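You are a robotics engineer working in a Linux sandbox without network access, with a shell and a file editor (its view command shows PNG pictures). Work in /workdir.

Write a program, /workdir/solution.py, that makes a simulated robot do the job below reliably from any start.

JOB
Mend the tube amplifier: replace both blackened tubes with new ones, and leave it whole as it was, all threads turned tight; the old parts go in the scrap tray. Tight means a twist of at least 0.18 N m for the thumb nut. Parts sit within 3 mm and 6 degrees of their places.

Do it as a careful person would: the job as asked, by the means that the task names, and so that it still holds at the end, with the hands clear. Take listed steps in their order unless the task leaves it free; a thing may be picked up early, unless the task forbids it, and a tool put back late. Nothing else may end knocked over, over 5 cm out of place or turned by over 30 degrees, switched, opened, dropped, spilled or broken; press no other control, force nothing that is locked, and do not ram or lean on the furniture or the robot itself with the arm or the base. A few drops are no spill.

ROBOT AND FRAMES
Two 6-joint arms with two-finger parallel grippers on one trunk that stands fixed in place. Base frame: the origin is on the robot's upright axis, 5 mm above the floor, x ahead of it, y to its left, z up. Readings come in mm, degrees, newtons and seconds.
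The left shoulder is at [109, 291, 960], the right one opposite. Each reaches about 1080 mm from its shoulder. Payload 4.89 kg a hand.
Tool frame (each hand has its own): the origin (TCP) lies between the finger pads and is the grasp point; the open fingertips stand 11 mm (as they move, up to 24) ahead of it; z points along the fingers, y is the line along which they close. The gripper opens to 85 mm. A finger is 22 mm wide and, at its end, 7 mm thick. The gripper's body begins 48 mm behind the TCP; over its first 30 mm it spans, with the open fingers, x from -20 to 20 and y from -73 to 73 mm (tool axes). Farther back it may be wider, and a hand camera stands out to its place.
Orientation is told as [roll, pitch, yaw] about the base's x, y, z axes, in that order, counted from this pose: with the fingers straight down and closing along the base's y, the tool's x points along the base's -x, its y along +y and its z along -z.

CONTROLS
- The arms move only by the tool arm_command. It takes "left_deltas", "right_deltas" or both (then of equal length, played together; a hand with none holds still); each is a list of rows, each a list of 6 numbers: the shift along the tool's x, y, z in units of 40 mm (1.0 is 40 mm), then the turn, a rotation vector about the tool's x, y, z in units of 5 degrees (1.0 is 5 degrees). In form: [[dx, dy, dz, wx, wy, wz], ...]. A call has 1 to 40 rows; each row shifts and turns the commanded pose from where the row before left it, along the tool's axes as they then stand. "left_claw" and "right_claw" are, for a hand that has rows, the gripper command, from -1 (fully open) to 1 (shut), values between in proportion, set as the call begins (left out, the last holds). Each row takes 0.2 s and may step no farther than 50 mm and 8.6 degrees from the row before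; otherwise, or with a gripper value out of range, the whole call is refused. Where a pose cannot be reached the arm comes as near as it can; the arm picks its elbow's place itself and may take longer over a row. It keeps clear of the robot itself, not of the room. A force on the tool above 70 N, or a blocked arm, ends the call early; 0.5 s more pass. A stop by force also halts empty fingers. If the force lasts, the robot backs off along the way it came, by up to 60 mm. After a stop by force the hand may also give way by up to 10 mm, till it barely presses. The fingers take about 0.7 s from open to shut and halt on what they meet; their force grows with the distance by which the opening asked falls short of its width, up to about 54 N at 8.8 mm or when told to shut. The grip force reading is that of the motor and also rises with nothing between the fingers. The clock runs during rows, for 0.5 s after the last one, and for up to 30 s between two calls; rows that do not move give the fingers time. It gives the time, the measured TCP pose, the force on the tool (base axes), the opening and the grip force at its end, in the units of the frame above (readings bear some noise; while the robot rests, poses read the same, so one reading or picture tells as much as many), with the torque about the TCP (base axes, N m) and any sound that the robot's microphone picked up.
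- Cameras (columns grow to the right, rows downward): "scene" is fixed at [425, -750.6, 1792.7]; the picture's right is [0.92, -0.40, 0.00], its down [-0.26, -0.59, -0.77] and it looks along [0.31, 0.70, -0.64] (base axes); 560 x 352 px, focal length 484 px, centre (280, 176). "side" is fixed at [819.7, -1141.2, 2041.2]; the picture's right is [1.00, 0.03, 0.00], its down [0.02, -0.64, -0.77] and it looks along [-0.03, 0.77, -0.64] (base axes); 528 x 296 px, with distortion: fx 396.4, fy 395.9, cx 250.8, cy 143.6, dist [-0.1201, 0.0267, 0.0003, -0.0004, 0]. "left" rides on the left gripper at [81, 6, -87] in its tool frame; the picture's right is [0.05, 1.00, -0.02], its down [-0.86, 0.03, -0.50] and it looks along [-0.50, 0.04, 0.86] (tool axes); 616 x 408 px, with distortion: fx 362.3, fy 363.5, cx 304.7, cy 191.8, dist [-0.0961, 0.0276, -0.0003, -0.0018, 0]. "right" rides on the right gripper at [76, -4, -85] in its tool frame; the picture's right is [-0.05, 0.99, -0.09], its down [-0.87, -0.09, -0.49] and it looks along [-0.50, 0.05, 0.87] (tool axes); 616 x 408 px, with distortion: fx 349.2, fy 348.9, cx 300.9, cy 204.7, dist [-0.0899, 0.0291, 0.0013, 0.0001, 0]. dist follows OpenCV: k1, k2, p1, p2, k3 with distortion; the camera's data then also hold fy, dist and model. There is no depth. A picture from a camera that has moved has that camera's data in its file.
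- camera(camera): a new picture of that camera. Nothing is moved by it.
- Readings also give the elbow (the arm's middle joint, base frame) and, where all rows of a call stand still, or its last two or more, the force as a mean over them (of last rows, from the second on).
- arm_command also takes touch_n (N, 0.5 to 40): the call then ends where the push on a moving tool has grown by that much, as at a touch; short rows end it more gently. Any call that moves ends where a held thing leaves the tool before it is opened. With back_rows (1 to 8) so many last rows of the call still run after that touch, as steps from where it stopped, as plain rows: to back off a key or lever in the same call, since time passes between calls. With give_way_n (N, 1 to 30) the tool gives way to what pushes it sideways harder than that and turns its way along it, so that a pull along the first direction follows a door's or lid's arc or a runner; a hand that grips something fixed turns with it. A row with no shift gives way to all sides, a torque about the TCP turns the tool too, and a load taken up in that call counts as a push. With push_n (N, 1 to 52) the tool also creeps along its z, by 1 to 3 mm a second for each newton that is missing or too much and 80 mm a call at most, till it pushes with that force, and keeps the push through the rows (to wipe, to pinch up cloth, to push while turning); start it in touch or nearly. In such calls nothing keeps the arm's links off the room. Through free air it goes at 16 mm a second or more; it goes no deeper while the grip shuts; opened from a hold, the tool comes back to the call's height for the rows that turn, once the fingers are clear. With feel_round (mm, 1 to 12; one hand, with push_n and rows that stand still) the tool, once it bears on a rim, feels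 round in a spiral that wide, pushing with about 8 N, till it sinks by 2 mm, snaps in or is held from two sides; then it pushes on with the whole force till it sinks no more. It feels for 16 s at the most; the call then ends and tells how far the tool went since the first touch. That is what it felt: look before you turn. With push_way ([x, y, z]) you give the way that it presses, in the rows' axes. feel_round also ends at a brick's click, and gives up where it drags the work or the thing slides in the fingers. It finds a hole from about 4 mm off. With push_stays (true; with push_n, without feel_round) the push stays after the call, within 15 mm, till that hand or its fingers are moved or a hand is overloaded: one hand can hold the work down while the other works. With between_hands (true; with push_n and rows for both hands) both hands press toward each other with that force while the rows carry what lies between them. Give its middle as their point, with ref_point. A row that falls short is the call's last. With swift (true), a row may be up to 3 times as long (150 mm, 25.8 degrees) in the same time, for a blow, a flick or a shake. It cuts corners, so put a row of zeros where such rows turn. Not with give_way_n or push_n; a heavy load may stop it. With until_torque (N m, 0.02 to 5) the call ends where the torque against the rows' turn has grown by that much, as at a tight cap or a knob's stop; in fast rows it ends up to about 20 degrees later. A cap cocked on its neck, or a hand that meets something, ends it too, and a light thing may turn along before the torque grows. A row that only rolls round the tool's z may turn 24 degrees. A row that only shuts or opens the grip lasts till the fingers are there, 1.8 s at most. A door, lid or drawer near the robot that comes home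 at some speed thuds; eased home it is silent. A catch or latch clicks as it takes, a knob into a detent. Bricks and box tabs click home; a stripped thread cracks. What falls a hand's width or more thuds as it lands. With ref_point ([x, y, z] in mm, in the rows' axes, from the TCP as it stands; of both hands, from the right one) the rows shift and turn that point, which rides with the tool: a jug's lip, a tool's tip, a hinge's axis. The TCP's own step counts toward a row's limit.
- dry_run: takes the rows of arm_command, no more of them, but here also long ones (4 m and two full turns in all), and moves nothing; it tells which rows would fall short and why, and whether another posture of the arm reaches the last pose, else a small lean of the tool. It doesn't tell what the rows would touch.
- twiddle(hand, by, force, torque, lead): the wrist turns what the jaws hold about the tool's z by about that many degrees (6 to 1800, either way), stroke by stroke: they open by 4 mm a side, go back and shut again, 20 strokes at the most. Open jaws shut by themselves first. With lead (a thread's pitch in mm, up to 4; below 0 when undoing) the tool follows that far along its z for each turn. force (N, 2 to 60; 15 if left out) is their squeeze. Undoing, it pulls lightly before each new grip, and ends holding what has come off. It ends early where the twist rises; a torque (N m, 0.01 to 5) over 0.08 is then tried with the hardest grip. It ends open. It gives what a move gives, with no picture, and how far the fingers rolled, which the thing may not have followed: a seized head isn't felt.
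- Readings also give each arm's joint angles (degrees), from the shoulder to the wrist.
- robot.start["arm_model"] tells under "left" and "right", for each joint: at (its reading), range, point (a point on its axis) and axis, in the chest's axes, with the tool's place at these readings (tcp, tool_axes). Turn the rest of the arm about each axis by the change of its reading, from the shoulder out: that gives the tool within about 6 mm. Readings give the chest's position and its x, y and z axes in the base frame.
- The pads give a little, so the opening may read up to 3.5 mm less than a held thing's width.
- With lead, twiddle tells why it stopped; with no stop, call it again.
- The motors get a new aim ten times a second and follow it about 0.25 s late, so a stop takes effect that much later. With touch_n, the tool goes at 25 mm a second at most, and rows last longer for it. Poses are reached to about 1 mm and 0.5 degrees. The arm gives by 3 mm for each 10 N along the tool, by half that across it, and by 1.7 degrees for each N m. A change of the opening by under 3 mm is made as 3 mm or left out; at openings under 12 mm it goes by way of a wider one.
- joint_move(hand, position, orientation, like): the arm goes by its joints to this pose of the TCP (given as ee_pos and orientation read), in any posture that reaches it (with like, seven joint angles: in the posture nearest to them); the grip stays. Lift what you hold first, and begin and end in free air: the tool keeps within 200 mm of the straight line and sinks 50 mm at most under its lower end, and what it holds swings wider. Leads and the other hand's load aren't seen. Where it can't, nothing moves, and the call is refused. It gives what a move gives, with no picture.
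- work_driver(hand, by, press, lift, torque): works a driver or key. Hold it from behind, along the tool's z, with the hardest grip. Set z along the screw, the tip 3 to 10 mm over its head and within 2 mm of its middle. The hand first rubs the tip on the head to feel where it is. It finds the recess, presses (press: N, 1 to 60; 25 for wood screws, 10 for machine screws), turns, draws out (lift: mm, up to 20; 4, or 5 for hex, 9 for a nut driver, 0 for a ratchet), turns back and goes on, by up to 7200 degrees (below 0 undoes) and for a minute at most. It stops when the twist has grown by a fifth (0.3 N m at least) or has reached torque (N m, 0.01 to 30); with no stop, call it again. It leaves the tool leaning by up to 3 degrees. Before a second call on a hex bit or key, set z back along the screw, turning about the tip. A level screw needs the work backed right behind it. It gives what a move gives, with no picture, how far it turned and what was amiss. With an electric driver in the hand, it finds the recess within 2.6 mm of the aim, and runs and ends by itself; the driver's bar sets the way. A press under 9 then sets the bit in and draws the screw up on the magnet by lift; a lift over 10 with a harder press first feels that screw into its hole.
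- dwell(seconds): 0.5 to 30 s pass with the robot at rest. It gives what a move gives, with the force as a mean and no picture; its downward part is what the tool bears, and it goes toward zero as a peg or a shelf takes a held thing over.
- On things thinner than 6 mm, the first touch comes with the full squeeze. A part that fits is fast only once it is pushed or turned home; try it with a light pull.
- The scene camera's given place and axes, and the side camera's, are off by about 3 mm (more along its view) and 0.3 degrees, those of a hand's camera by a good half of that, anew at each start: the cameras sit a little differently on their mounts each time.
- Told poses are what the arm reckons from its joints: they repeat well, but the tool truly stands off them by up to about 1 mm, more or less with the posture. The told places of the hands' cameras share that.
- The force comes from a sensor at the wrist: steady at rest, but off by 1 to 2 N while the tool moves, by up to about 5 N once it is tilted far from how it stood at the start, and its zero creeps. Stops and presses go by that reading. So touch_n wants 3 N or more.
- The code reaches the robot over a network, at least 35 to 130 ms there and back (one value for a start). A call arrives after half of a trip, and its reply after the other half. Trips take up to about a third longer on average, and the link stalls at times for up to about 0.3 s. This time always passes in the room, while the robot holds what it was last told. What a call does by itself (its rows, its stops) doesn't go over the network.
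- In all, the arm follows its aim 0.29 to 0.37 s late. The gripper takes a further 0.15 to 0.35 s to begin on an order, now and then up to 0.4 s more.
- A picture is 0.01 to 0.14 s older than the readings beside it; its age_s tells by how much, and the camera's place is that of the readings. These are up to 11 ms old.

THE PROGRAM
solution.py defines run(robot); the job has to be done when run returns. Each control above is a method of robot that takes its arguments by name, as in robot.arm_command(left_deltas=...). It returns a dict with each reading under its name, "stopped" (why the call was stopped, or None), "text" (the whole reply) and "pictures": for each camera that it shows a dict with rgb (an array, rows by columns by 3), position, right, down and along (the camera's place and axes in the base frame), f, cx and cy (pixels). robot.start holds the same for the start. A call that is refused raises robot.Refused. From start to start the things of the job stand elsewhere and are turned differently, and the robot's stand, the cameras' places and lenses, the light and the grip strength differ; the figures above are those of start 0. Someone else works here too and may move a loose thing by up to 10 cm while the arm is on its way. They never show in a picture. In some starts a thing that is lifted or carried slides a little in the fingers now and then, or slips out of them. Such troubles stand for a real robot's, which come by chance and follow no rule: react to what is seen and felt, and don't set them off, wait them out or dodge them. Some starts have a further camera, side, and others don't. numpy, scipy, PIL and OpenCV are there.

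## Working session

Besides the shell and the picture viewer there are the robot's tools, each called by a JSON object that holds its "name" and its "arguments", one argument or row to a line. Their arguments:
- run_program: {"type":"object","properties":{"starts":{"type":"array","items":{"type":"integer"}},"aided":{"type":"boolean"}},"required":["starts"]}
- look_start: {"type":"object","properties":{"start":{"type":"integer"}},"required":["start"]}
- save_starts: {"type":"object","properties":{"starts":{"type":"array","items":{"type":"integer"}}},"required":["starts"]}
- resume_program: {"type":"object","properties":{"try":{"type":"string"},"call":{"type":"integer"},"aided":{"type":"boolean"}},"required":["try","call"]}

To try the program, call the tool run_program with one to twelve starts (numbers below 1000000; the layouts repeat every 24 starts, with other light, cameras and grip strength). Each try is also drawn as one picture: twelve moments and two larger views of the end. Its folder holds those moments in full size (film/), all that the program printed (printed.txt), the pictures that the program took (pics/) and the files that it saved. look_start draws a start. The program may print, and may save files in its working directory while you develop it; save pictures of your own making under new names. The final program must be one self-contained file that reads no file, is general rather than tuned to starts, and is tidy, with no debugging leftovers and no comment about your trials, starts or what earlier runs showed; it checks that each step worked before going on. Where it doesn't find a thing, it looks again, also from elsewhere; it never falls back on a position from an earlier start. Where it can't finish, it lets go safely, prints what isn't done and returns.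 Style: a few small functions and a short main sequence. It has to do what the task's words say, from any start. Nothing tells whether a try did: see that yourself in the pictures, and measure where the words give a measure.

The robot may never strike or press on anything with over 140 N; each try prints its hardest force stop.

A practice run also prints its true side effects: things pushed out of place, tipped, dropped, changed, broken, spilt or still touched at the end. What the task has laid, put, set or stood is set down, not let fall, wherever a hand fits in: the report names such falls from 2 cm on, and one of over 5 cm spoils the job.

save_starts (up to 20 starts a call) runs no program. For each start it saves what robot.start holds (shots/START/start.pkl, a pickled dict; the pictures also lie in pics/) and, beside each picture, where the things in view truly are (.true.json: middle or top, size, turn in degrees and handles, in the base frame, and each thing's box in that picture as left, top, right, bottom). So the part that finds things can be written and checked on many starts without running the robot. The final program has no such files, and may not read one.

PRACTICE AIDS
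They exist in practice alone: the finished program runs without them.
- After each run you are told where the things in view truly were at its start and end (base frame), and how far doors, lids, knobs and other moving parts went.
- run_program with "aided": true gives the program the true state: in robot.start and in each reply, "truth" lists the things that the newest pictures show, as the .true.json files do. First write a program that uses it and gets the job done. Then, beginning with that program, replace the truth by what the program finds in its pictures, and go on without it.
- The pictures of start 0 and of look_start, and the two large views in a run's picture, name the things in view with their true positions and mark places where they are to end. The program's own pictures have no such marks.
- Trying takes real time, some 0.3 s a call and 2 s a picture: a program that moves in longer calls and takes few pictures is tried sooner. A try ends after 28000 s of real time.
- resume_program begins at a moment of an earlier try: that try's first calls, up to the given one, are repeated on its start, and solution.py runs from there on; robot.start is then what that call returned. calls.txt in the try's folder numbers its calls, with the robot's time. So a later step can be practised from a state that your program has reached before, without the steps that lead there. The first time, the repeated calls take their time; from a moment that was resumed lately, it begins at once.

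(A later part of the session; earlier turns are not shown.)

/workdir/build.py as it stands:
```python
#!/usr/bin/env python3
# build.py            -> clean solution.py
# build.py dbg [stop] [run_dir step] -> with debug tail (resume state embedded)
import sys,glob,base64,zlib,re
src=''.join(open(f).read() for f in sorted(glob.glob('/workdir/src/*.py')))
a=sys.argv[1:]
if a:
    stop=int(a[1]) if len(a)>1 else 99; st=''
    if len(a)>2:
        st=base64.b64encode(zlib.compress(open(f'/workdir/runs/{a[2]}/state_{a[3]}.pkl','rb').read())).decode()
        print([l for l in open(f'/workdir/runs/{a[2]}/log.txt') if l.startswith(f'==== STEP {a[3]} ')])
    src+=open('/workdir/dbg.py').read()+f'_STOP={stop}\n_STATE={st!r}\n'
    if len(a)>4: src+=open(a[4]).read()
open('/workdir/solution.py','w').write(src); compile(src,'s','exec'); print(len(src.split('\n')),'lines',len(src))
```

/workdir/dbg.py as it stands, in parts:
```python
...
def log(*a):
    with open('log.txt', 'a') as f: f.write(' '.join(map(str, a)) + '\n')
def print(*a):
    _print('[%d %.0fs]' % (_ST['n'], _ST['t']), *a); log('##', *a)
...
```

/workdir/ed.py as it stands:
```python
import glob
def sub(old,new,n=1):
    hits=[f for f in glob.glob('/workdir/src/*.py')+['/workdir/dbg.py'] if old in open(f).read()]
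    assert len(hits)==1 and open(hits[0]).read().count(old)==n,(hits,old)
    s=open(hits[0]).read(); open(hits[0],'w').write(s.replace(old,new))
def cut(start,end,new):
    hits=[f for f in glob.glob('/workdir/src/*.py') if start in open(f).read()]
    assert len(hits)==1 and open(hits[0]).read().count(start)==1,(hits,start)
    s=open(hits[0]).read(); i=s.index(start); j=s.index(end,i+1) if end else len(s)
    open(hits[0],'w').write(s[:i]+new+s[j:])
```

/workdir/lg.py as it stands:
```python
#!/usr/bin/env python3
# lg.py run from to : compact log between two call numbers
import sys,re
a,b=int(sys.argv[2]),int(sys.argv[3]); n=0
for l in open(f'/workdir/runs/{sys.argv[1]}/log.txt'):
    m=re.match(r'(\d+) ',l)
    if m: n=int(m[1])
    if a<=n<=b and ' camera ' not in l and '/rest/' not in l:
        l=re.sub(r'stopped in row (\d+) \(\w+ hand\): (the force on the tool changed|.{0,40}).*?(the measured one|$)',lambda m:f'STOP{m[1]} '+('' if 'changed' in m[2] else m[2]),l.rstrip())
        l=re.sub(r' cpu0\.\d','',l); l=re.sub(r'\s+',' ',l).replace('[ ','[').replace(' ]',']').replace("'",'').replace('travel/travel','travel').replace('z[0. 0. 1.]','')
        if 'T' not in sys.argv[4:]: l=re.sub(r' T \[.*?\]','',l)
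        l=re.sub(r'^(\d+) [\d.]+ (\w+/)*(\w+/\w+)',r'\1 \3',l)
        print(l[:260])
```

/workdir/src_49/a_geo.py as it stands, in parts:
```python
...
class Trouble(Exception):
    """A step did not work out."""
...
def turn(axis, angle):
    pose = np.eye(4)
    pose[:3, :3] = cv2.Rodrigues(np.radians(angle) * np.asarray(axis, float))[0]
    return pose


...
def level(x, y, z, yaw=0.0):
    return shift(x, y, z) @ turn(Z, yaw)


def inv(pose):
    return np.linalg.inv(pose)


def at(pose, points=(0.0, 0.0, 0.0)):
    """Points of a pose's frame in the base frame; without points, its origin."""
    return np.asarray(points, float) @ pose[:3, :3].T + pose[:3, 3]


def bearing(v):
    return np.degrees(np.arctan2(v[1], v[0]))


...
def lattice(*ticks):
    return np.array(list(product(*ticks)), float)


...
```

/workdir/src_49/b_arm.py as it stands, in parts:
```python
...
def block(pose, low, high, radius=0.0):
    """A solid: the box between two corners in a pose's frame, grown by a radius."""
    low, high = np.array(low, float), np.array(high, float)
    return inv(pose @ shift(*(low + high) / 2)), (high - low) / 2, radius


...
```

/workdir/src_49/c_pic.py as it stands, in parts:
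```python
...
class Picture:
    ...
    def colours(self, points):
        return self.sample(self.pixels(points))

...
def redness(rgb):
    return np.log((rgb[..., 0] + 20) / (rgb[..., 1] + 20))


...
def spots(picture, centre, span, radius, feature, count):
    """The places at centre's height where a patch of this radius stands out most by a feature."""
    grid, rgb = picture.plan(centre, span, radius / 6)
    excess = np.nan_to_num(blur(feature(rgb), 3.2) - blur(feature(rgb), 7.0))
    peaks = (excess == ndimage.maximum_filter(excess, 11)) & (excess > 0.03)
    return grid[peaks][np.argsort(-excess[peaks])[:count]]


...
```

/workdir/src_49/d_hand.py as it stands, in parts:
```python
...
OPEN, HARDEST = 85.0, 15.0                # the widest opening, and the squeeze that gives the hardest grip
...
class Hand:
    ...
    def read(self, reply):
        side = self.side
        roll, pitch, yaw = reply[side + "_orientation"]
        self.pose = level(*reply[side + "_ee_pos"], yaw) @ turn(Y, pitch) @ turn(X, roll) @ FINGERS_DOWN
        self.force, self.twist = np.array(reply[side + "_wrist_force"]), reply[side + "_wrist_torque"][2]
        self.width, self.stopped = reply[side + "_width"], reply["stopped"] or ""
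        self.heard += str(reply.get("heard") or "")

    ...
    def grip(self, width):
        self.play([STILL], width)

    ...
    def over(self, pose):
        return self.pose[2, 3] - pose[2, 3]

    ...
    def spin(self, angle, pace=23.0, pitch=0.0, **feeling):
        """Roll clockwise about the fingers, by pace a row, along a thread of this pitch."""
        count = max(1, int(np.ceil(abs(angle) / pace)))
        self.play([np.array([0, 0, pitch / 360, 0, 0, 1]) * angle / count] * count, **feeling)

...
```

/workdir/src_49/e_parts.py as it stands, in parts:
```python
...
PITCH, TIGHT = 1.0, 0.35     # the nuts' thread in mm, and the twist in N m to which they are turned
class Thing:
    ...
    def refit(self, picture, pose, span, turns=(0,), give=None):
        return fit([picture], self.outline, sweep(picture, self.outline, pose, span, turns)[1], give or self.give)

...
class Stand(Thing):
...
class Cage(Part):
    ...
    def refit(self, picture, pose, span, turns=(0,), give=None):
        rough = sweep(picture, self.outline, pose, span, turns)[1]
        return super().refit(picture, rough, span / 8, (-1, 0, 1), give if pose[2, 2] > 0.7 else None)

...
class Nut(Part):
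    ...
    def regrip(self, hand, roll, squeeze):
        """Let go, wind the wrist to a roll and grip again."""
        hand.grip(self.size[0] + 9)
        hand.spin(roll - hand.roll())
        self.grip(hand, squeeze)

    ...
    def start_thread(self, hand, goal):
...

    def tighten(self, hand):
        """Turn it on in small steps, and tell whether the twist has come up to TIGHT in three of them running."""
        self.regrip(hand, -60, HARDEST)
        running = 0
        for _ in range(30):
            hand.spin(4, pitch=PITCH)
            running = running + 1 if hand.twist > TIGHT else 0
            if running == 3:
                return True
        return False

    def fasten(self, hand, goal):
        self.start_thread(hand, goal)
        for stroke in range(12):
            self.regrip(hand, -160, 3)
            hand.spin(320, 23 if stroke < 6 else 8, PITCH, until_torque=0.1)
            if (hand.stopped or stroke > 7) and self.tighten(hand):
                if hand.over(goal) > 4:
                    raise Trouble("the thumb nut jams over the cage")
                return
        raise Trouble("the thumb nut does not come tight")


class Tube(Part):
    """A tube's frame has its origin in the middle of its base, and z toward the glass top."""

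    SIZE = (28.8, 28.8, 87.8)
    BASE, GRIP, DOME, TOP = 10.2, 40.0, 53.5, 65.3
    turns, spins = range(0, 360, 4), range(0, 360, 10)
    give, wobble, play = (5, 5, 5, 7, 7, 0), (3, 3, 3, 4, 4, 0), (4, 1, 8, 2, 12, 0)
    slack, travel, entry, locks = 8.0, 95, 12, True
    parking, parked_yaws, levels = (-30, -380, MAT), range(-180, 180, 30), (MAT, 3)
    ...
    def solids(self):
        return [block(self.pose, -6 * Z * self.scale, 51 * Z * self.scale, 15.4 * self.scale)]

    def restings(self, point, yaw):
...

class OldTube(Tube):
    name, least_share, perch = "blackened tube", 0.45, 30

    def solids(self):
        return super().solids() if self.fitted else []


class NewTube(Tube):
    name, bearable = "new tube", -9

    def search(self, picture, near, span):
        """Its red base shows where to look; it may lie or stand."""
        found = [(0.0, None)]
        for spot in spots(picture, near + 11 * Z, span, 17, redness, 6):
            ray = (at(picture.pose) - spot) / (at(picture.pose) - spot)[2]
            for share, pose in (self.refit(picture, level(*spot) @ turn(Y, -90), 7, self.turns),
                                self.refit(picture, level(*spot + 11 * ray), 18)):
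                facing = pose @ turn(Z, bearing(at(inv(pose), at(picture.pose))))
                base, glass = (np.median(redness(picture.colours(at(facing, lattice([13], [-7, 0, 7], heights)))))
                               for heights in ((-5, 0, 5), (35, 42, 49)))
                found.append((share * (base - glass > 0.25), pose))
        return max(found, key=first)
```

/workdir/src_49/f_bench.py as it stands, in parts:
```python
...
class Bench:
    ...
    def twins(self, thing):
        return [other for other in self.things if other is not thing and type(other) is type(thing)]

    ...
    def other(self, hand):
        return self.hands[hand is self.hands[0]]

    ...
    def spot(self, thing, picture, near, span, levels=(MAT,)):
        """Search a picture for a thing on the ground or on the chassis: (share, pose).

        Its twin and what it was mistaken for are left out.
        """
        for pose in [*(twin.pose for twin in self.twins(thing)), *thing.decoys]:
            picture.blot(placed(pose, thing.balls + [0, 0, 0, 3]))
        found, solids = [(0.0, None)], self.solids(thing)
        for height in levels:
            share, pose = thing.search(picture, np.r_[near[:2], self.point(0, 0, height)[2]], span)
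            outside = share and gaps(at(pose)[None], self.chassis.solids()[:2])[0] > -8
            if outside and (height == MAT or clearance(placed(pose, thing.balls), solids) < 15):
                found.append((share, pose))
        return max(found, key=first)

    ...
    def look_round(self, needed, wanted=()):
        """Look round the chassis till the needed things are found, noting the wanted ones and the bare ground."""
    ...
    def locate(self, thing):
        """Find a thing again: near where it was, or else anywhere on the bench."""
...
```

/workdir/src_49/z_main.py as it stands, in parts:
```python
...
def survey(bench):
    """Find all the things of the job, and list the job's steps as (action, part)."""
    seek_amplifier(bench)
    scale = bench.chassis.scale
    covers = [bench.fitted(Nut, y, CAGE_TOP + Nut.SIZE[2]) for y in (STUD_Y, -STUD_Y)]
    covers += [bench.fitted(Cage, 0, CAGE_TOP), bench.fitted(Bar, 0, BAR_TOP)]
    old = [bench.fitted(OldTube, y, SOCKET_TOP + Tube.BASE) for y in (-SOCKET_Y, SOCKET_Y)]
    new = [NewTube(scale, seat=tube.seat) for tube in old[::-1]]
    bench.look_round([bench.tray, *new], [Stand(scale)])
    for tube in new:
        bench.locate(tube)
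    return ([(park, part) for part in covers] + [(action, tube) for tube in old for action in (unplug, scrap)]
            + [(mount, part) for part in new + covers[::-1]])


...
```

```bash
cd /workdir && cat > /tmp/e.py <<'EOF'
import sys; sys.path.insert(0,'/workdir')
from ed import *
cut('''    def tighten(self, hand):''','''class Tube(Part):''','''    def tighten(self, hand):
        """Turn it on a little from a fresh, firm grip and give the twist; late in a long stroke that reads too high."""
        self.regrip(hand, -60, 5)
        if hand.grip_force < 32:
            self.grip(hand, HARDEST)
        twists = []
        for _ in range(5):
            hand.spin(4.5, pitch=PITCH)
            twists.append(hand.twist)
        return np.median(twists)

    def fasten(self, hand, goal):
        self.start_thread(hand, goal)
        twists = [0.0]
        for stroke in range(30):
            if max(twists[-2:]) < 0.08:
                self.regrip(hand, -160, 3)
                hand.spin(320, 23 if stroke < 6 else 10, PITCH, until_torque=0.14)
            if hand.stopped or len(twists) > 1 or stroke > 6:
                twists.append(self.tighten(hand))
            if twists[-1] > TIGHT or min(twists[-3:]) > 0.7 * TIGHT:
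                if hand.over(goal) > 4:
                    raise Trouble("the thumb nut jams over the cage")
                return
        raise Trouble("the thumb nut does not come tight")


''')
sub('''        self.width, self.stopped = reply[side + "_width"], reply["stopped"] or ""
''','''        self.width, self.grip_force = reply[side + "_width"], reply[side + "_grip_force"]
        self.stopped = reply["stopped"] or ""
''')
# tubes
sub('''        return [block(self.pose, -6 * Z * self.scale, 51 * Z * self.scale, 15.4 * self.scale)]
''','''        berth = 0 if self.fitted or self.low else 10      # one that stands free topples at a touch
        return [block(self.pose, -6 * Z * self.scale, 51 * Z * self.scale, 15.4 * self.scale + berth)]
''')
sub('''    new = [NewTube(scale, seat=tube.seat) for tube in old[::-1]]
    bench.look_round([bench.tray, *new], [Stand(scale)])
    for tube in new:
        bench.locate(tube)
''','''    new = [NewTube(scale), NewTube(scale)]
    bench.look_round([bench.tray, *new], [Stand(scale)])
    for tube in new:
        bench.locate(tube)
    new.sort(key=lambda tube: tube.low)
    new[0].seat, new[1].seat = old[1].seat, old[0].seat
''')
cut('''class OldTube(Tube):''',None,'''class OldTube(Tube):
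    name, least_share, perch = "blackened tube", 0.45, 30

    def solids(self):
        return super().solids() if self.fitted else []

    def search(self, picture, near, span):
        share, pose = super().search(picture, near, span)
        return share * (not has_red_base(picture, pose)), pose


class NewTube(Tube):
    name, bearable = "new tube", -9

    def search(self, picture, near, span):
        """Its red base shows where to look; it may lie or stand."""
        found = []
        for spot in spots(picture, near + 11 * Z, span, 17, redness, 6):
            ray = (at(picture.pose) - spot) / (at(picture.pose) - spot)[2]
            found += [self.refit(picture, level(*spot) @ turn(Y, -90), 7, self.turns),
                      self.refit(picture, level(*spot + 11 * ray), 18)]
        return max((match for match in found if has_red_base(picture, match[1])), key=first, default=(0.0, None))


def has_red_base(picture, pose):
    """Whether the tube at a pose is a new one. The base of one that stands is seen in shade."""
    facing = pose @ turn(Z, bearing(at(inv(pose), at(picture.pose))))
    base, glass = (np.median(redness(picture.colours(at(facing, lattice([13], [-7, 0, 7], heights)))))
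                   for heights in ((-5, 0, 5), (35, 42, 49)))
    return base - glass > (0.25 if pose[2, 2] > 0.7 else 0.42)
''')
sub('''        Its twin and what it was mistaken for are left out.
        """
        for pose in [*(twin.pose for twin in self.twins(thing)), *thing.decoys]:
''','''        Other things of its shape, and what it was mistaken for, are left out.
        """
        alike = [other.pose for other in self.things if other is not thing and other.SIZE == thing.SIZE]
        for pose in [*alike, *thing.decoys]:
''')
EOF
python3 /tmp/e.py; for r in 049_start142:236 028_start61:254 037_start133:251 032_start109:244; do echo $r; grep -A7 "^${r#*:} .*camera" runs/${r%:*}/log.txt | grep -E "spot|refit" | cut -c1-110; done; echo; ./lg.py 049_start142 262 300 | grep -E "plan|spot|##|stroke|refit" | cut -c1-150 | uniq | head -40; ./lg.py 049_start148 270 290 | cut -c1-170
```

```text
049_start142:236
    spot blackened tube 0.80 [833.9 -26.5 755.4] y172.2 z[ 0.99 -0.14  0.03] cpu2.4
    refit blackened tube 0.96 [ 742.3 -115.6  768.8] y8.1 z[-0.98 -0.17  0.06] cpu0.0
028_start61:254
    spot blackened tube 0.80 [856.   47.1 746.5] y25.4 z[-0.91 -0.41  0.04] cpu1.8
    refit chassis 0.92 [887.3 157.6 789.9] y-2.4 z[0. 0. 1.] cpu0.5
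037_start133:251
    spot blackened tube 0.79 [858.7  48.9 743. ] y23.6 z[-0.91 -0.41  0.04] cpu2.4
    refit blackened tube 0.87 [821.3 -90.7 759. ] y-71.1 z[-0.2   0.98  0.05] cpu0.1
032_start109:244
    spot blackened tube 0.66 [856.8  46.8 748.2] y24.8 z[-0.91 -0.42  0.03] cpu2.4
    refit blackened tube 0.75 [818.4 -88.  761.7] y-70.9 z[-0.24  0.97  0.07] cpu0.1

 refit chassis 0.94 [814.8 100.4 799.2] y5.7 
 refit chassis 0.88 [814.5 100.4 798.9] y5.7 
 plan new tube ()
## Trying anew, as neither hand can get at the new tube
 refit chassis 0.94 [814.1 100.4 799.2] y5.7 
 refit chassis 0.90 [814.3 100.5 799.] y5.8 
 plan new tube ()
## Trying anew, as neither hand can get at the new tube
 refit chassis 0.92 [814.6 100.4 799.4] y5.7 
 refit chassis 0.89 [814.6 100.3 799.1] y5.8 
 spot new tube 0.79 [827.3 -29.5 762.7] y171.4 z[0.99 -0.16 0.05] cpu2.2
 refit new tube 0.79 [827. -29.8 763.4] y172.0 z[0.99 -0.15 0.03]
 spot new tube 0.95 [825.7 -29.9 764.7] y-7.8 z[0.99 -0.13 -0.01] cpu2.1
 refit new tube 0.93 [825.9 -29.9 764.3] y-7.8 z[0.99 -0.13 -0.]
 plan new tube ()
284 stroke/travel r 11 W0.0 -> [902.9 -40.6 804.3] [-6. -0.1 82.1] F [-0.5 1.2 -0.3] w 0.0 g 48.3
285 stroke/lower r 17 {touch_n: 4} -> [903.2 -40. 773.] [-6. -0.1 82.6] F [-0.6 0.4 0.6] w 0.0 g 48.7 STOP12 
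286 shove/stroke r 24 {touch_n: 25} -> [839.4 -31.6 776.4] [-6. -0.1 82.6] F [1.4 0.6 0.5] w 0.0 g 48.5
287 stroke/move r 6 -> [854.6 -33.8 791.2] [-6. -0.1 82.6] F [-0.5 0.6 -0.2] w 0.0 g 48.3
 spot new tube 0.84 [768.8 -4.2 760.6] y156.0 z[0.91 -0.41 0.03] cpu2.0
 refit new tube 0.25 [822.4 -32.3 764.6] y-16.1 z[0.96 -0.3 -0.02]
## Trying anew, as neither hand can get at the new tube
 refit chassis 0.92 [814.2 100.4 799.2] y5.7 
 refit chassis 0.90 [814.2 100.4 799.1] y5.8 
 spot new tube 0.77 [770.1 -5.4 762.] y155.4 z[0.9 -0.42 0.06] cpu2.0
 refit new tube 0.82 [769.8 -4.6 760.5] y155.9 z[0.91 -0.41 0.04]
 plan new tube -7.5 right slant 55 take [-23. -25.4 27.2] put [54.5 -8.6 -6.1] at [811.7 125.3 820.2] y-144.3 
270 grasp/travel r 3 W37.7 -> [922. -177.8 805.6] [0.1 53.3 -96.5] F [-1.2 -1.8 1.2] w 37.2 g 0.1
271 grasp/lower r 24 {touch_n: 4} -> [922.6 -178.3 758.6] [0. 53.3 -96.6] F [-1. -1.9 2.5] w 37.2 g 0.1 STOP21 
272 settle/move r 2 -> [921.1 -177.5 760.4] [0.4 52.8 -96.2] F [-0.8 -1.5 0.9] w 37.2 g 0.0
273 settle/move r 2 -> [920.8 -177.6 761.6] [0.1 53.3 -96.5] F [-1.3 -1.5 1.2] w 37.2 g 0.0
274 settle/move r 2 -> [921.8 -177.3 760.3] [-0.7 53. -96.7] F [-1.3 -0.6 0.6] w 37.2 g 0.1
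275 grip/grip r 1 W22.7 -> [921.8 -177.3 760.5] [-0.7 53. -96.6] F [-1.2 -1. 1.2] w 29.2 g 25.9
276 rise/move r 5 -> [921.2 -177.4 800.9] [-0.7 53. -96.6] F [-1.3 -1.4 0.1] w 29.2 g 26.0
 take part in tool [32.2 0. 40.9] y0.0 z[-0.58 -0. -0.82]
277 put/travel r 28 -> [863.3 197.7 967.] [-1.7 -36.8 75.6] F [-0.8 -1.6 -0.1] w 29.2 g 25.8
 check_hold True 0.77 part in tool [33. 0.4 38.] y-0.0 z[-0.6 0.01 -0.8] cpu1.5
279 put/move r 2 -> [864.3 198.2 967.3] [-0.8 -37.7 75.1] F [-1.1 -1.5 0.4] w 29.2 g 26.7
280 enter/lower r 20 {touch_n: 4} -> [864.4 198.2 901.8] [0.3 -37.2 74.6] F [-1.2 -1.6 0.7] w 29.2 g 26.4 STOP15 
## Trying anew, as something is in the way of the new tube
281 rise/move r 9 {touch_n: 5} -> [864.3 198.8 908.1] [0.8 -36.9 74.2] F [-1. -0.9 -0.2] w 29.2 g 26.5
282 rise/move r 20 {touch_n: 9} -> [863.6 197.9 1002.8] [-2. -40.3 75.9] F [-0.9 -1.8 -0.4] w 29.2 g 26.0
283 put/travel r 24 -> [906.1 -306.6 799.7] [-0.1 52.8 -75.6] F [-0.8 -1.8 1.6] w 29.2 g 25.8
 check_hold True 0.87 part in tool [32.4 0.1 41.5] y-0.0 z[-0.58 -0. -0.82] cpu1.3
285 put/move r 2 -> [906.7 -307.7 799.7] [0.5 54.8 -75.1] F [-1.6 -2.1 0.9] w 29.2 g 26.2
286 put/lower r 27 {touch_n: 4} -> [906.8 -307.6 759.] [0.4 54.8 -74.7] F [-0.7 -2.6 2.1] w 29.2 g 25.9 STOP14 
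287 release/grip r 1 W36.7 -> [906.8 -307.6 759.] [0.4 54.8 -74.7] F [-1. -2.4 1.5] w 37.2 g 0.1
288 rise/move r 4 -> [907. -307.5 798.9] [0.5 54.8 -74.7] F [-0.8 -2. 1.3] w 37.2 g 0.0
289 release/move r 3 -> [914.1 -335.5 818.8] [3.1 54.8 -72.6] F [-1. -1.7 1.6] w 37.2 g 0.0
 refit new tube 0.61 [896.5 -263.5 758.9] y107.0 z[0.24 -0.97 0.09]
```

```bash
cd /workdir && cat > tw.py <<'EOF'
import re,sys,glob,numpy as np
for f in sorted(glob.glob(f'/workdir/runs/{sys.argv[1]}*/log.txt')):
    o=[];cur=None;g=0
    for l in open(f):
        if 'STEP' in l and 'mount thumb' in l: cur=[]; o.append(cur)
        if 'tighten/spin' in l and 'regrip' not in l:
            if not cur or isinstance(cur[-1],str) or len(cur[-1])==5: cur.append([])
            cur[-1].append(int(100*float(re.search(r' T \[.*?, .*?, (.*?)\]',l)[1]))); g=re.search(r' g (\d+)',l)[1]
        elif 'fasten/spin' in l: cur.append('s' if 'stopped' in l else 'f')
    print(f.split('/')[-2][4:],'g'+g,' || '.join(''.join(s if isinstance(s,str) else ' %d '%np.median(s) for s in c[:-1])+str(c[-1]) for c in o if c).replace(',','').replace('  ',' '))
EOF
cp -r src src_52; ./build.py dbg
```

```text
1779 lines 86802
```

{"name": "run_program", "arguments": {
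  "starts": [143,155,156,157,158,159,160,162,163,164,166,167],
  "aided": true
}}

```text
start 143: the program ran to its end; ended at 1161 s after 559 calls; force stops 0; side effects: none; picture: runs/052_start143/film.png
truly, at the start (base frame, mm): tube cage middle [794.0, 223.0, 840.0], turned -93.0 degrees; red-based tube middle [981.0, 77.0, 746.0], turned -149.0 degrees; red-based tube middle [905.0, -34.0, 746.0], turned -3.0 degrees; thumb nut middle [797.0, 281.0, 898.0], turned -28.0 degrees; thumb nut middle [791.0, 164.0, 897.0], turned -93.0 degrees; blackened tube middle [795.0, 248.0, 833.0], turned -93.0 degrees; blackened tube middle [793.0, 197.0, 833.0], turned -93.0 degrees; scrap tray top [700.0, 49.0, 744.0], turned 175.0 degrees
truly, at the end (base frame, mm): tube retainer middle [792.0, 221.0, 881.0], turned -94.0 degrees; tube cage middle [792.0, 223.0, 840.0], turned -95.0 degrees; red-based tube middle [790.0, 196.0, 833.0], turned -127.0 degrees; red-based tube middle [794.0, 247.0, 833.0], turned -122.0 degrees; thumb nut middle [796.0, 280.0, 897.0], turned -2.0 degrees; thumb nut middle [788.0, 163.0, 897.0], turned -101.0 degrees; blackened tube middle [716.0, 47.0, 758.0], turned 1.0 degrees; blackened tube middle [677.0, 50.0, 758.0], turned -177.0 degrees; scrap tray top [701.0, 49.0, 744.0], turned 175.0 degrees
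[558 1158s] done to step 13

start 155: the program ran to its end; ended at 1296 s after 728 calls; force stops 0; side effects: none; picture: runs/052_start155/film.png
truly, at the start (base frame, mm): tube cage middle [873.0, 80.0, 846.0], turned -94.0 degrees; red-based tube middle [838.0, -93.0, 789.0], turned -13.0 degrees; red-based tube middle [842.0, -215.0, 754.0], turned 174.0 degrees; thumb nut middle [877.0, 138.0, 903.0], turned 77.0 degrees; thumb nut middle [870.0, 23.0, 903.0], turned 143.0 degrees; blackened tube middle [875.0, 105.0, 839.0], turned -94.0 degrees; blackened tube middle [872.0, 55.0, 839.0], turned -94.0 degrees; scrap tray top [751.0, -98.0, 752.0], turned 80.0 degrees
truly, at the end (base frame, mm): tube cage middle [874.0, 82.0, 846.0], turned -94.0 degrees; red-based tube middle [875.0, 106.0, 839.0], turned 63.0 degrees; red-based tube middle [872.0, 56.0, 839.0], turned -113.0 degrees; thumb nut middle [878.0, 138.0, 902.0], turned -82.0 degrees; thumb nut middle [870.0, 24.0, 902.0], turned -28.0 degrees; blackened tube middle [753.0, -71.0, 766.0], turned -95.0 degrees; blackened tube middle [748.0, -113.0, 766.0], turned -95.0 degrees; scrap tray top [751.0, -97.0, 752.0], turned 80.0 degrees
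[727 1292s] done to step 13

start 156: the program ran to its end; ended at 1271 s after 615 calls; force stops 0; side effects: none; picture: runs/052_start156/film.png
truly, at the start (base frame, mm): tube cage middle [764.0, 325.0, 854.0], turned -89.0 degrees; red-based tube middle [890.0, 145.0, 764.0], turned -113.0 degrees; red-based tube middle [864.0, 46.0, 765.0], turned 95.0 degrees; thumb nut middle [763.0, 386.0, 914.0], turned 17.0 degrees; thumb nut middle [765.0, 264.0, 914.0], turned -89.0 degrees; blackened tube middle [764.0, 351.0, 846.0], turned -89.0 degrees; blackened tube middle [764.0, 298.0, 846.0], turned -89.0 degrees; scrap tray top [696.0, 122.0, 754.0], turned 68.0 degrees
truly, at the end (base frame, mm): tube retainer middle [764.0, 324.0, 897.0], turned -89.0 degrees; tube cage middle [765.0, 324.0, 854.0], turned -89.0 degrees; red-based tube middle [764.0, 351.0, 846.0], turned 85.0 degrees; red-based tube middle [764.0, 298.0, 846.0], turned -116.0 degrees; thumb nut middle [763.0, 386.0, 914.0], turned -21.0 degrees; thumb nut middle [765.0, 263.0, 914.0], turned -77.0 degrees; blackened tube middle [689.0, 96.0, 769.0], turned -107.0 degrees; blackened tube middle [705.0, 139.0, 769.0], turned -103.0 degrees; scrap tray top [696.0, 122.0, 754.0], turned 68.0 degrees
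[380 867s] Trying anew, as the fingers have missed the cage
[614 1268s] done to step 13

start 157: the program ran to its end; ended at 1298 s after 616 calls; force stops 0; side effects: none; picture: runs/052_start157/film.png
truly, at the start (base frame, mm): tube cage middle [887.0, 158.0, 840.0], turned -93.0 degrees; red-based tube middle [832.0, 33.0, 756.0], turned -167.0 degrees; red-based tube middle [949.0, -63.0, 756.0], turned 125.0 degrees; thumb nut middle [890.0, 216.0, 896.0], turned 72.0 degrees; thumb nut middle [884.0, 100.0, 896.0], turned -93.0 degrees; blackened tube middle [888.0, 183.0, 832.0], turned -93.0 degrees; blackened tube middle [886.0, 133.0, 832.0], turned -93.0 degrees; scrap tray top [796.0, -72.0, 745.0], turned -170.0 degrees; scrap tray middle [796.0, -72.0, 757.0], turned -170.0 degrees
truly, at the end (base frame, mm): tube retainer middle [889.0, 158.0, 880.0], turned -92.0 degrees; tube cage middle [890.0, 157.0, 840.0], turned 87.0 degrees; red-based tube middle [891.0, 183.0, 832.0], turned -157.0 degrees; red-based tube middle [889.0, 133.0, 832.0], turned -82.0 degrees; thumb nut middle [892.0, 216.0, 896.0], turned 10.0 degrees; thumb nut middle [887.0, 101.0, 896.0], turned 151.0 degrees; blackened tube middle [768.0, -75.0, 760.0], turned 6.0 degrees; blackened tube middle [810.0, -68.0, 760.0], turned -2.0 degrees; scrap tray top [797.0, -71.0, 745.0], turned -169.0 degrees
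[615 1294s] done to step 13

start 158: the program ran to its end; ended at 1420 s after 749 calls; force stops 0; side effects: none; picture: runs/052_start158/film.png
truly, at the start (base frame, mm): tube cage middle [828.0, 338.0, 860.0], turned -105.0 degrees; red-based tube middle [1090.0, 323.0, 762.0], turned 131.0 degrees; red-based tube middle [866.0, 69.0, 771.0], turned 13.0 degrees; thumb nut middle [844.0, 397.0, 920.0], turned -28.0 degrees; thumb nut middle [812.0, 279.0, 920.0], turned -144.0 degrees; blackened tube middle [835.0, 364.0, 852.0], turned -105.0 degrees; blackened tube middle [821.0, 312.0, 852.0], turned -105.0 degrees; scrap tray top [743.0, 181.0, 759.0], turned -104.0 degrees
truly, at the end (base frame, mm): tube retainer middle [828.0, 339.0, 903.0], turned -105.0 degrees; tube cage middle [829.0, 337.0, 860.0], turned -106.0 degrees; red-based tube middle [821.0, 313.0, 852.0], turned 29.0 degrees; red-based tube middle [836.0, 364.0, 852.0], turned 48.0 degrees; thumb nut middle [845.0, 397.0, 919.0], turned -19.0 degrees; thumb nut middle [812.0, 279.0, 919.0], turned 174.0 degrees; blackened tube middle [751.0, 212.0, 775.0], turned -101.0 degrees; blackened tube middle [737.0, 153.0, 775.0], turned -96.0 degrees; scrap tray top [744.0, 181.0, 759.0], turned -104.0 degrees
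[103 241s] Trying anew, as stopped in row 1 (left hand): the held thing left the tool; the commanded pose is now the measured one
[260 586s] Trying anew, as there is no clear way for the left hand
[277 620s] Trying anew, as the fingers have missed the blackened tube
[748 1417s] done to step 13

start 159: the program ran to its end; ended at 1260 s after 613 calls; force stops 0; side effects: none; picture: runs/052_start159/film.png
truly, at the start (base frame, mm): tube cage middle [888.0, 360.0, 859.0], turned -115.0 degrees; red-based tube middle [979.0, 253.0, 769.0], turned -135.0 degrees; red-based tube middle [921.0, 64.0, 769.0], turned 108.0 degrees; thumb nut middle [914.0, 416.0, 920.0], turned -174.0 degrees; thumb nut middle [861.0, 304.0, 919.0], turned -115.0 degrees; blackened tube middle [899.0, 384.0, 851.0], turned -115.0 degrees; blackened tube middle [876.0, 336.0, 851.0], turned -115.0 degrees; scrap tray top [765.0, 36.0, 755.0], turned 43.0 degrees
truly, at the end (base frame, mm): tube cage middle [887.0, 358.0, 859.0], turned -116.0 degrees; red-based tube middle [874.0, 334.0, 851.0], turned -111.0 degrees; red-based tube middle [898.0, 383.0, 851.0], turned -151.0 degrees; thumb nut middle [913.0, 415.0, 919.0], turned -170.0 degrees; thumb nut middle [859.0, 303.0, 919.0], turned -148.0 degrees; blackened tube middle [761.0, 23.0, 769.0], turned -52.0 degrees; blackened tube middle [779.0, -2.0, 768.0], turned -44.0 degrees; scrap tray top [765.0, 33.0, 755.0], turned 43.0 degrees
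[612 1257s] done to step 13

start 160: the program ran to its end; ended at 2187 s after 1256 calls; force stops 0; side effects: none; picture: runs/052_start160/film.png
truly, at the start (base frame, mm): tube cage middle [848.0, 155.0, 864.0], turned -93.0 degrees; red-based tube middle [875.0, 1.0, 774.0], turned 143.0 degrees; red-based tube middle [878.0, -95.0, 774.0], turned -115.0 degrees; thumb nut middle [851.0, 216.0, 924.0], turned -93.0 degrees; thumb nut middle [844.0, 93.0, 924.0], turned -93.0 degrees; blackened tube middle [849.0, 181.0, 856.0], turned -93.0 degrees; blackened tube middle [846.0, 128.0, 856.0], turned -93.0 degrees; scrap tray top [722.0, -39.0, 762.0], turned 51.0 degrees
truly, at the end (base frame, mm): tube cage middle [848.0, 154.0, 864.0], turned -93.0 degrees; red-based tube middle [849.0, 181.0, 856.0], turned 116.0 degrees; red-based tube middle [846.0, 128.0, 856.0], turned -70.0 degrees; thumb nut middle [851.0, 216.0, 924.0], turned 149.0 degrees; thumb nut middle [844.0, 93.0, 924.0], turned 145.0 degrees; blackened tube middle [740.0, -15.0, 778.0], turned 55.0 degrees; blackened tube middle [706.0, -61.0, 778.0], turned -120.0 degrees; scrap tray top [722.0, -40.0, 762.0], turned 51.0 degrees; teal band t-shirt middle [680.0, -430.0, 781.0], its own corners (two of the hem, then the upper outer ends) [[601.0, -419.0, 751.0], [674.0, -425.0, 751.0], [709.0, -537.0, 751.0], [641.0, -344.0, 751.0]], the middle of its top edge [757.0, -469.0, 755.0], 20% lying open
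[717 1331s] Trying anew, as the thumb nut does not come tight
[1147 1963s] Trying anew, as the thumb nut does not come tight
[1255 2183s] done to step 13

start 162: the simulator could not run this start; take another

start 163: the program ran to its end; ended at 1401 s after 765 calls; force stops 0; side effects: none; picture: runs/052_start163/film.png
truly, at the start (base frame, mm): tube cage middle [739.0, 363.0, 842.0], turned -63.0 degrees; red-based tube middle [926.0, 262.0, 747.0], turned 102.0 degrees; red-based tube middle [835.0, -3.0, 748.0], turned -101.0 degrees; thumb nut middle [712.0, 415.0, 900.0], turned -63.0 degrees; thumb nut middle [766.0, 310.0, 901.0], turned 152.0 degrees; blackened tube middle [727.0, 385.0, 835.0], turned -63.0 degrees; blackened tube middle [750.0, 340.0, 835.0], turned -63.0 degrees; scrap tray top [733.0, 154.0, 746.0], turned 25.0 degrees; scrap tray middle [733.0, 154.0, 757.0], turned 25.0 degrees
truly, at the end (base frame, mm): tube cage middle [740.0, 363.0, 842.0], turned -63.0 degrees; red-based tube middle [751.0, 340.0, 835.0], turned -107.0 degrees; red-based tube middle [727.0, 386.0, 835.0], turned 55.0 degrees; thumb nut middle [712.0, 415.0, 900.0], turned -16.0 degrees; thumb nut middle [766.0, 311.0, 900.0], turned -10.0 degrees; blackened tube middle [761.0, 167.0, 760.0], turned -164.0 degrees; blackened tube middle [708.0, 143.0, 760.0], turned -146.0 degrees; scrap tray top [734.0, 154.0, 746.0], turned 25.0 degrees; amplifier chassis middle [717.0, 394.0, 823.0], turned -63.0 degrees
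[764 1398s] done to step 13

start 164: the program ran to its end; ended at 1239 s after 625 calls; force stops 0; side effects: none; picture: runs/052_start164/film.png
truly, at the start (base frame, mm): tube cage middle [849.0, 163.0, 846.0], turned -104.0 degrees; red-based tube middle [925.0, -47.0, 758.0], turned -63.0 degrees; red-based tube middle [826.0, -149.0, 757.0], turned -103.0 degrees; thumb nut middle [862.0, 220.0, 902.0], turned -104.0 degrees; thumb nut middle [835.0, 107.0, 902.0], turned -104.0 degrees; blackened tube middle [855.0, 188.0, 838.0], turned -104.0 degrees; blackened tube middle [843.0, 139.0, 838.0], turned -104.0 degrees; scrap tray top [736.0, 4.0, 751.0], turned 70.0 degrees; scrap tray middle [736.0, 4.0, 762.0], turned 70.0 degrees
truly, at the end (base frame, mm): tube retainer middle [847.0, 165.0, 886.0], turned -104.0 degrees; tube cage middle [848.0, 165.0, 846.0], turned -104.0 degrees; red-based tube middle [854.0, 189.0, 838.0], turned 85.0 degrees; red-based tube middle [842.0, 140.0, 838.0], turned -110.0 degrees; thumb nut middle [862.0, 220.0, 902.0], turned -49.0 degrees; thumb nut middle [834.0, 108.0, 902.0], turned -55.0 degrees; blackened tube middle [759.0, -7.0, 765.0], turned 156.0 degrees; blackened tube middle [717.0, 13.0, 765.0], turned 170.0 degrees; scrap tray top [736.0, 5.0, 751.0], turned 70.0 degrees; teal band t-shirt middle [699.0, -427.0, 770.0], its own corners (two of the hem, then the upper outer ends) [[621.0, -417.0, 740.0], [693.0, -422.0, 739.0], [730.0, -533.0, 739.0], [659.0, -342.0, 739.0]], the middle of its top edge [777.0, -464.0, 743.0], 20% lying open
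[624 1236s] done to step 13

start 166: the program ran to its end; ended at 1424 s after 680 calls; force stops 0; side effects: none; picture: runs/052_start166/film.png
truly, at the start (base frame, mm): tube cage middle [814.0, 100.0, 848.0], turned -84.0 degrees; red-based tube middle [847.0, -33.0, 764.0], turned 73.0 degrees; red-based tube middle [871.0, -132.0, 764.0], turned 149.0 degrees; thumb nut middle [808.0, 158.0, 905.0], turned 79.0 degrees; thumb nut middle [819.0, 43.0, 906.0], turned -18.0 degrees; blackened tube middle [811.0, 125.0, 841.0], turned -84.0 degrees; blackened tube middle [816.0, 75.0, 841.0], turned -84.0 degrees; scrap tray top [719.0, -93.0, 753.0], turned 100.0 degrees; scrap tray middle [719.0, -93.0, 764.0], turned 100.0 degrees; amplifier chassis middle [804.0, 137.0, 829.0], turned -84.0 degrees; repair board middle [789.0, 130.0, 752.0], turned -97.0 degrees
truly, at the end (base frame, mm): tube cage middle [815.0, 100.0, 848.0], turned -85.0 degrees; red-based tube middle [812.0, 125.0, 841.0], turned 109.0 degrees; red-based tube middle [817.0, 75.0, 841.0], turned 87.0 degrees; thumb nut middle [809.0, 157.0, 905.0], turned -54.0 degrees; thumb nut middle [820.0, 42.0, 905.0], turned -83.0 degrees; blackened tube middle [715.0, -67.0, 768.0], turned -68.0 degrees; blackened tube middle [726.0, -121.0, 768.0], turned -69.0 degrees; scrap tray top [719.0, -94.0, 753.0], turned 99.0 degrees
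[262 628s] Trying anew, as neither hand can get at the new tube
[269 648s] Trying anew, as neither hand can get at the new tube
[679 1420s] done to step 13

start 167: the program ran to its end; ended at 1221 s after 642 calls; force stops 0; side effects: none; picture: runs/052_start167/film.png
truly, at the start (base frame, mm): tube cage middle [794.0, 222.0, 840.0], turned -93.0 degrees; red-based tube middle [990.0, 94.0, 746.0], turned 41.0 degrees; red-based tube middle [943.0, -30.0, 746.0], turned 14.0 degrees; thumb nut middle [797.0, 281.0, 898.0], turned -28.0 degrees; thumb nut middle [791.0, 164.0, 897.0], turned -93.0 degrees; blackened tube middle [795.0, 248.0, 833.0], turned -93.0 degrees; blackened tube middle [793.0, 197.0, 833.0], turned -93.0 degrees; scrap tray top [700.0, 49.0, 744.0], turned 175.0 degrees; amplifier chassis middle [790.0, 260.0, 821.0], turned -93.0 degrees
truly, at the end (base frame, mm): tube cage middle [796.0, 222.0, 840.0], turned -94.0 degrees; red-based tube middle [794.0, 197.0, 833.0], turned -52.0 degrees; red-based tube middle [797.0, 248.0, 833.0], turned 78.0 degrees; thumb nut middle [798.0, 281.0, 897.0], turned -59.0 degrees; thumb nut middle [792.0, 164.0, 897.0], turned -126.0 degrees; blackened tube middle [727.0, 45.0, 759.0], turned 37.0 degrees; blackened tube middle [676.0, 50.0, 759.0], turned -174.0 degrees; scrap tray top [701.0, 49.0, 744.0], turned 175.0 degrees
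[641 1218s] done to step 13
```

```bash
cd /workdir; python3 tw.py 052 | cut -c1-420; grep -E "cage|STEP 11" runs/052_start157/log.txt | cut -c1-140
```

```text
start143 g52 ffffs 1 s 1 s 35 [46 48 63 13 2] || ffffs 2 s 1 s 2 s 28 [39 59 57 61 -5]
start155 g39 ffs 2 f 3 s 2 s 2 s 12 11 14 21 28 15 17 17 19 18 21 17 19 19 22 28 [39 42 47 37 45] || ffffs 2 f 20 16 25 31 [7 -3 32 43 41]
start156 g44 ffffs 3 s 3 s 35 [28 38 38 37 44] || ffffs 2 s 5 s 2 s 13 24 [31 32 43 42 52]
start157 g57 fffffs 1 s 2 s 1 s[36 44 49 17 18] || ffffs 1 s 2 s 1 s 1 s[22 34 38 41 49]
start158 g77 fffs 6 f 8 7 7 s 11 20 28 17 16 13 17 18 12 16 17 26 [28 41 43 38 35] || ffs 7 s 6 f 6 s 6 s 24 [41 53 60 66 18]
start159 g50 fffffs 4 s 4 s 4 s 13 22 [27 25 43 43 42] || fffffs 4 s 5 s 5 s 5 s 32 [76 73 42 43 41]
start160 g56 ffffs -1 s 30 6 9 6 7 s 5 s 7 s 6 s 6 s 7 s 7 s 7 s 6 s 6 s 7 s 10 10 8 9 10 8 9 10 9 9 ffs -1 s -1 s -1 f -1 s 7 s 20 [55 67 56 32 33] || ffffs 10 19 32 5 6 s 3 s 6 s 6 s 7 s 10 8 6 11 9 11 8 6 9 10 9 8 8 9 8 10 11 ffffs 0 s[65 66 71 34 33]
start163 g40 ffffs 1 s 2 f 0 s 0 s 12 19 28 12 9 11 12 12 8 6 9 10 12 15 15 16 21 31 [42 41 46 37 43] || fffffs 1 s 2 s 19 18 32 [25 39 39 42 39]
start164 g42 fffs 0 s 0 s 0 s 1 s 1 s 1 s 31 [63 66 60 28 19] || ffffs 0 s 1 s 0 s 31 [53 62 57 23 25]
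start166 g45 ffffs 0 f 1 s 16 17 25 [33 37 36 35 46] || fffffs 0 s 19 27 17 18 21 16 16 28 20 32 [42 41 39 36 27]
start167 g65 fffs 5 f 4 s 15 16 13 [72 88 90 28 36] || fffs 4 s 4 s 14 25 28 18 20 20 17 15 18 19 21 26 [40 50 44 53 49]
==== STEP 2 park cage call 136 t 322.2
    plan cage -0.6 left slant 0 take [  0.   -0.  -84.1] put [  0.   -0.  -23.7] at [893.2 596.3 840. ] y87.3 z[0. 0. 1.] cpu0.0
    refit cage 0.84 [887.5 158.6 889. ] y-2.7 z[0. 0. 1.] cpu0.1
    plan cage -0.6 left slant 0 take [  0.   -0.  -84.1] put [  0.   -0.  -23.7] at [893.2 596.3 840. ] y87.3 z[0. 0. 1.] cpu0.0
    refit cage 0.97 [894.1 597.  832.4] y87.1 z[0. 0. 1.] cpu0.1
==== STEP 11 mount cage call 386 t 900.6
    plan cage -0.6 left slant 0 take [ -0.2   0.  -23.9] put [  0.   -0.  -83.9] at [889.3 158.9 889. ] y-2.5 z[0. 0. 1.] cpu0.0
    refit cage 0.18 [895.9 577.9 832.4] y87.0 z[0. 0. 1.] cpu0.1
    spot cage 0.93 [975.3 648.2 831.5] y-93.3 z[0.01 0.   1.  ] cpu4.9
    refit cage 0.16 [890.  591.9 832.4] y86.6 z[0. 0. 1.] cpu0.0
    plan cage -2.2 left slant 15 take [ 13.   -6.8 -26.6] put [ -2.8  14.7 100.9] at [889.3 158.9 889. ] y-2.5 z[0. 0. 1.] cpu0.0
    refit cage 0.92 [974.9 648.4 832.9] y-93.4 z[0.01 0.   1.  ] cpu0.1
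    plan cage -2.2 left slant 15 take [ 13.   -6.8 -26.7] put [ -2.8  14.7 100.9] at [889.3 158.9 889. ] y-2.5 z[0. 0. 1.] cpu0.0
    refit cage 0.64 [889.9 159.4 888.8] y-2.6 z[0. 0. 1.] cpu0.1
```

```bash
cd /workdir && grep -c -i "crack" runs/052_*/log.txt | tr '\n' ' '; cat > st.py <<'EOF'
import re,sys
run,a,b=sys.argv[1],*map(int,sys.argv[2:4]); k=0
for l in open(f'runs/{run}/log.txt'):
    m=re.match(r'(\d+) \S+ (\S+) .*-> \[(.*?)\] \[(.*?)\] F \[(.*?)\] T \[(.*?)\] w (\S+) g (\S+)(.*)',l)
    if not(m and a<=int(m[1])<=b): continue
    T=[float(x) for x in m[6].split(',')]
    if m[2].endswith('fasten/spin'): print(m[1],'FAST z',m[3].split()[2],'yaw',m[4].split()[2],'Fz',m[5].split()[2],'T',T[2],'w',m[7],'g',m[8],m[9][:18]); k=0
    elif m[2].endswith('tighten/spin'):
        if k%5==0: print(m[1],'z',m[3].split()[2],'F',' '.join(m[5].split()),'g',m[8],end=': ')
        k+=1; print('%d(%s)'%(100*T[2],m[7]),end=' ' if k%5 else '\n')
EOF
grep "STEP 12" runs/052_start160/log.txt; python3 st.py 052_start160 0 560; echo; python3 st.py 052_start163 480 620
```

```text
runs/052_start143/log.txt:0 runs/052_start155/log.txt:0 runs/052_start156/log.txt:0 runs/052_start157/log.txt:0 runs/052_start158/log.txt:0 runs/052_start159/log.txt:0 runs/052_start160/log.txt:0 runs/052_start163/log.txt:0 runs/052_start164/log.txt:0 runs/052_start166/log.txt:0 runs/052_start167/log.txt:0 ==== STEP 12 mount thumb nut call 416 t 940.8
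444 FAST z 944.4 yaw -173.5 Fz 1. T 0.01 w 26.5 g 20.5   
448 FAST z 943.6 yaw -173.9 Fz 3.4 T 0.02 w 24.8 g 16.5   
452 FAST z 942. yaw -173.7 Fz 3.8 T 0.0 w 24.8 g 16.0   
456 FAST z 941. yaw -173.5 Fz 4.3 T 0.01 w 24.8 g 16.9   
460 FAST z 940.8 yaw 134.1 Fz 1.7 T 0.0 w 24.8 g 16.7  stopped in row 3 
465 z 940.8 F 0.4 0.4 1.3 g 56.1: -1(24.8) 1(24.8) -1(24.8) 1(24.8) -1(24.8)
473 FAST z 940.7 yaw -99.6 Fz 2.1 T -0.24 w 24.8 g 14.1  stopped in row 13
477 z 940.7 F 0.3 -0.4 1.2 g 31.2: -4(25.5) -1(25.2) 30(24.8) 44(25.2) 37(25.5)
485 z 940.8 F 0.4 -0.4 0. g 32.4: 6(26.5) 1(25.8) -8(25.2) 24(24.8) 30(25.2)
493 z 940.7 F 0.6 0.9 1. g 33.1: 9(26.5) 2(25.8) -5(25.5) 9(24.8) 26(24.8)
501 z 940.7 F 0.1 0.1 0.9 g 34.0: 12(26.5) 6(26.5) -4(25.5) 2(25.2) 31(24.8)
509 z 940.8 F 1. -0.4 1.3 g 32.9: 14(26.5) 7(26.5) -2(25.5) -3(25.2) 25(24.8)
517 FAST z 940.4 yaw 145.1 Fz 1.3 T -0.09 w 26.5 g 22.7  stopped in row 2 
521 z 940.5 F -0.1 -0.3 1.5 g 33.7: 13(26.5) 5(26.5) -2(25.8) -9(25.2) 24(24.8)
529 FAST z 940.5 yaw 146.4 Fz 1. T -0.06 w 26.5 g 21.9  stopped in row 2 
533 z 940.5 F 0.2 0.1 0.2 g 33.0: 13(26.5) 7(26.5) -1(25.8) -9(25.2) 24(24.8)
541 FAST z 940.5 yaw 145.8 Fz 1.2 T -0.08 w 26.5 g 22.4  stopped in row 2 
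545 z 940.4 F 0.5 0. 1.1 g 33.4: 17(26.5) 6(26.5) -1(25.8) -8(25.2) 27(24.8)
553 FAST z 940.5 yaw 146.5 Fz 1.2 T -0.07 w 26.5 g 21.9  stopped in row 2 
557 z 940.5 F 0.6 -0.1 0.9 g 33.9: 15(26.5) 6(26.5) -1(25.8) -9(25.2) 
481 z 917.1 F -1.4 0.1 -0.2 g 39.6: 1(24.8) 1(23.9) 12(23.6) 12(23.6) 19(23.6)
490 z 917. F -0.6 0.1 -0.2 g 41.3: 15(25.6) 19(25.6) 16(25.6) 22(25.6) 20(25.6)
499 z 917. F 0.3 -0.6 0.1 g 41.8: 20(23.9) 28(23.9) 34(23.9) 28(23.9) 28(23.9)
508 z 916.9 F -1.1 -0.2 -0.8 g 40.6: 12(25.2) 4(24.8) -8(24.5) 15(23.6) 35(23.6)
517 z 916.9 F -2.1 0.5 0.6 g 41.1: 18(25.2) 9(25.2) 1(24.8) -5(23.9) 27(23.6)
526 z 916.9 F -1.5 -0.3 0.2 g 42.0: 19(25.6) 11(25.2) 1(24.8) -10(23.9) 23(23.6)
535 z 916.8 F -0.6 0. -0.7 g 41.4: 19(25.6) 12(25.2) 3(24.8) -8(24.5) 16(23.6)
544 z 916.9 F -2.3 0.2 -0.1 g 41.9: 21(25.6) 14(25.2) 4(24.8) -3(24.5) 12(23.6)
553 z 916.8 F -1. -0.5 0.2 g 41.7: 25(25.6) 16(25.2) 8(25.2) -1(24.5) 5(23.9)
562 z 916.8 F -1.3 0.5 0.2 g 41.9: 24(25.6) 15(25.2) 6(25.2) -2(24.5) 3(23.9)
571 z 916.8 F -2.4 0.2 0.5 g 41.7: 24(25.6) 16(25.6) 9(25.2) 0(24.8) -3(23.9)
580 z 916.8 F -2.4 1.1 0.5 g 42.7: 26(25.6) 18(25.6) 10(25.2) 1(24.8) -8(23.9)
589 z 916.8 F -1.6 0. -0.2 g 42.4: 28(25.6) 18(25.6) 12(25.2) 3(24.8) -9(24.5)
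598 z 916.8 F -2. 0.4 -0.9 g 41.4: 26(25.6) 22(25.6) 15(25.2) 5(24.8) -4(24.5)
607 z 916.8 F -1.3 -0.1 -1.2 g 42.1: 31(25.6) 24(25.6) 15(25.2) 7(25.2) -1(24.5)
616 z 916.8 F -2.4 -0.1 0.3 g 41.9: 32(25.6) 27(25.6) 16(25.6) 10(25.2) 1(24.8)
```

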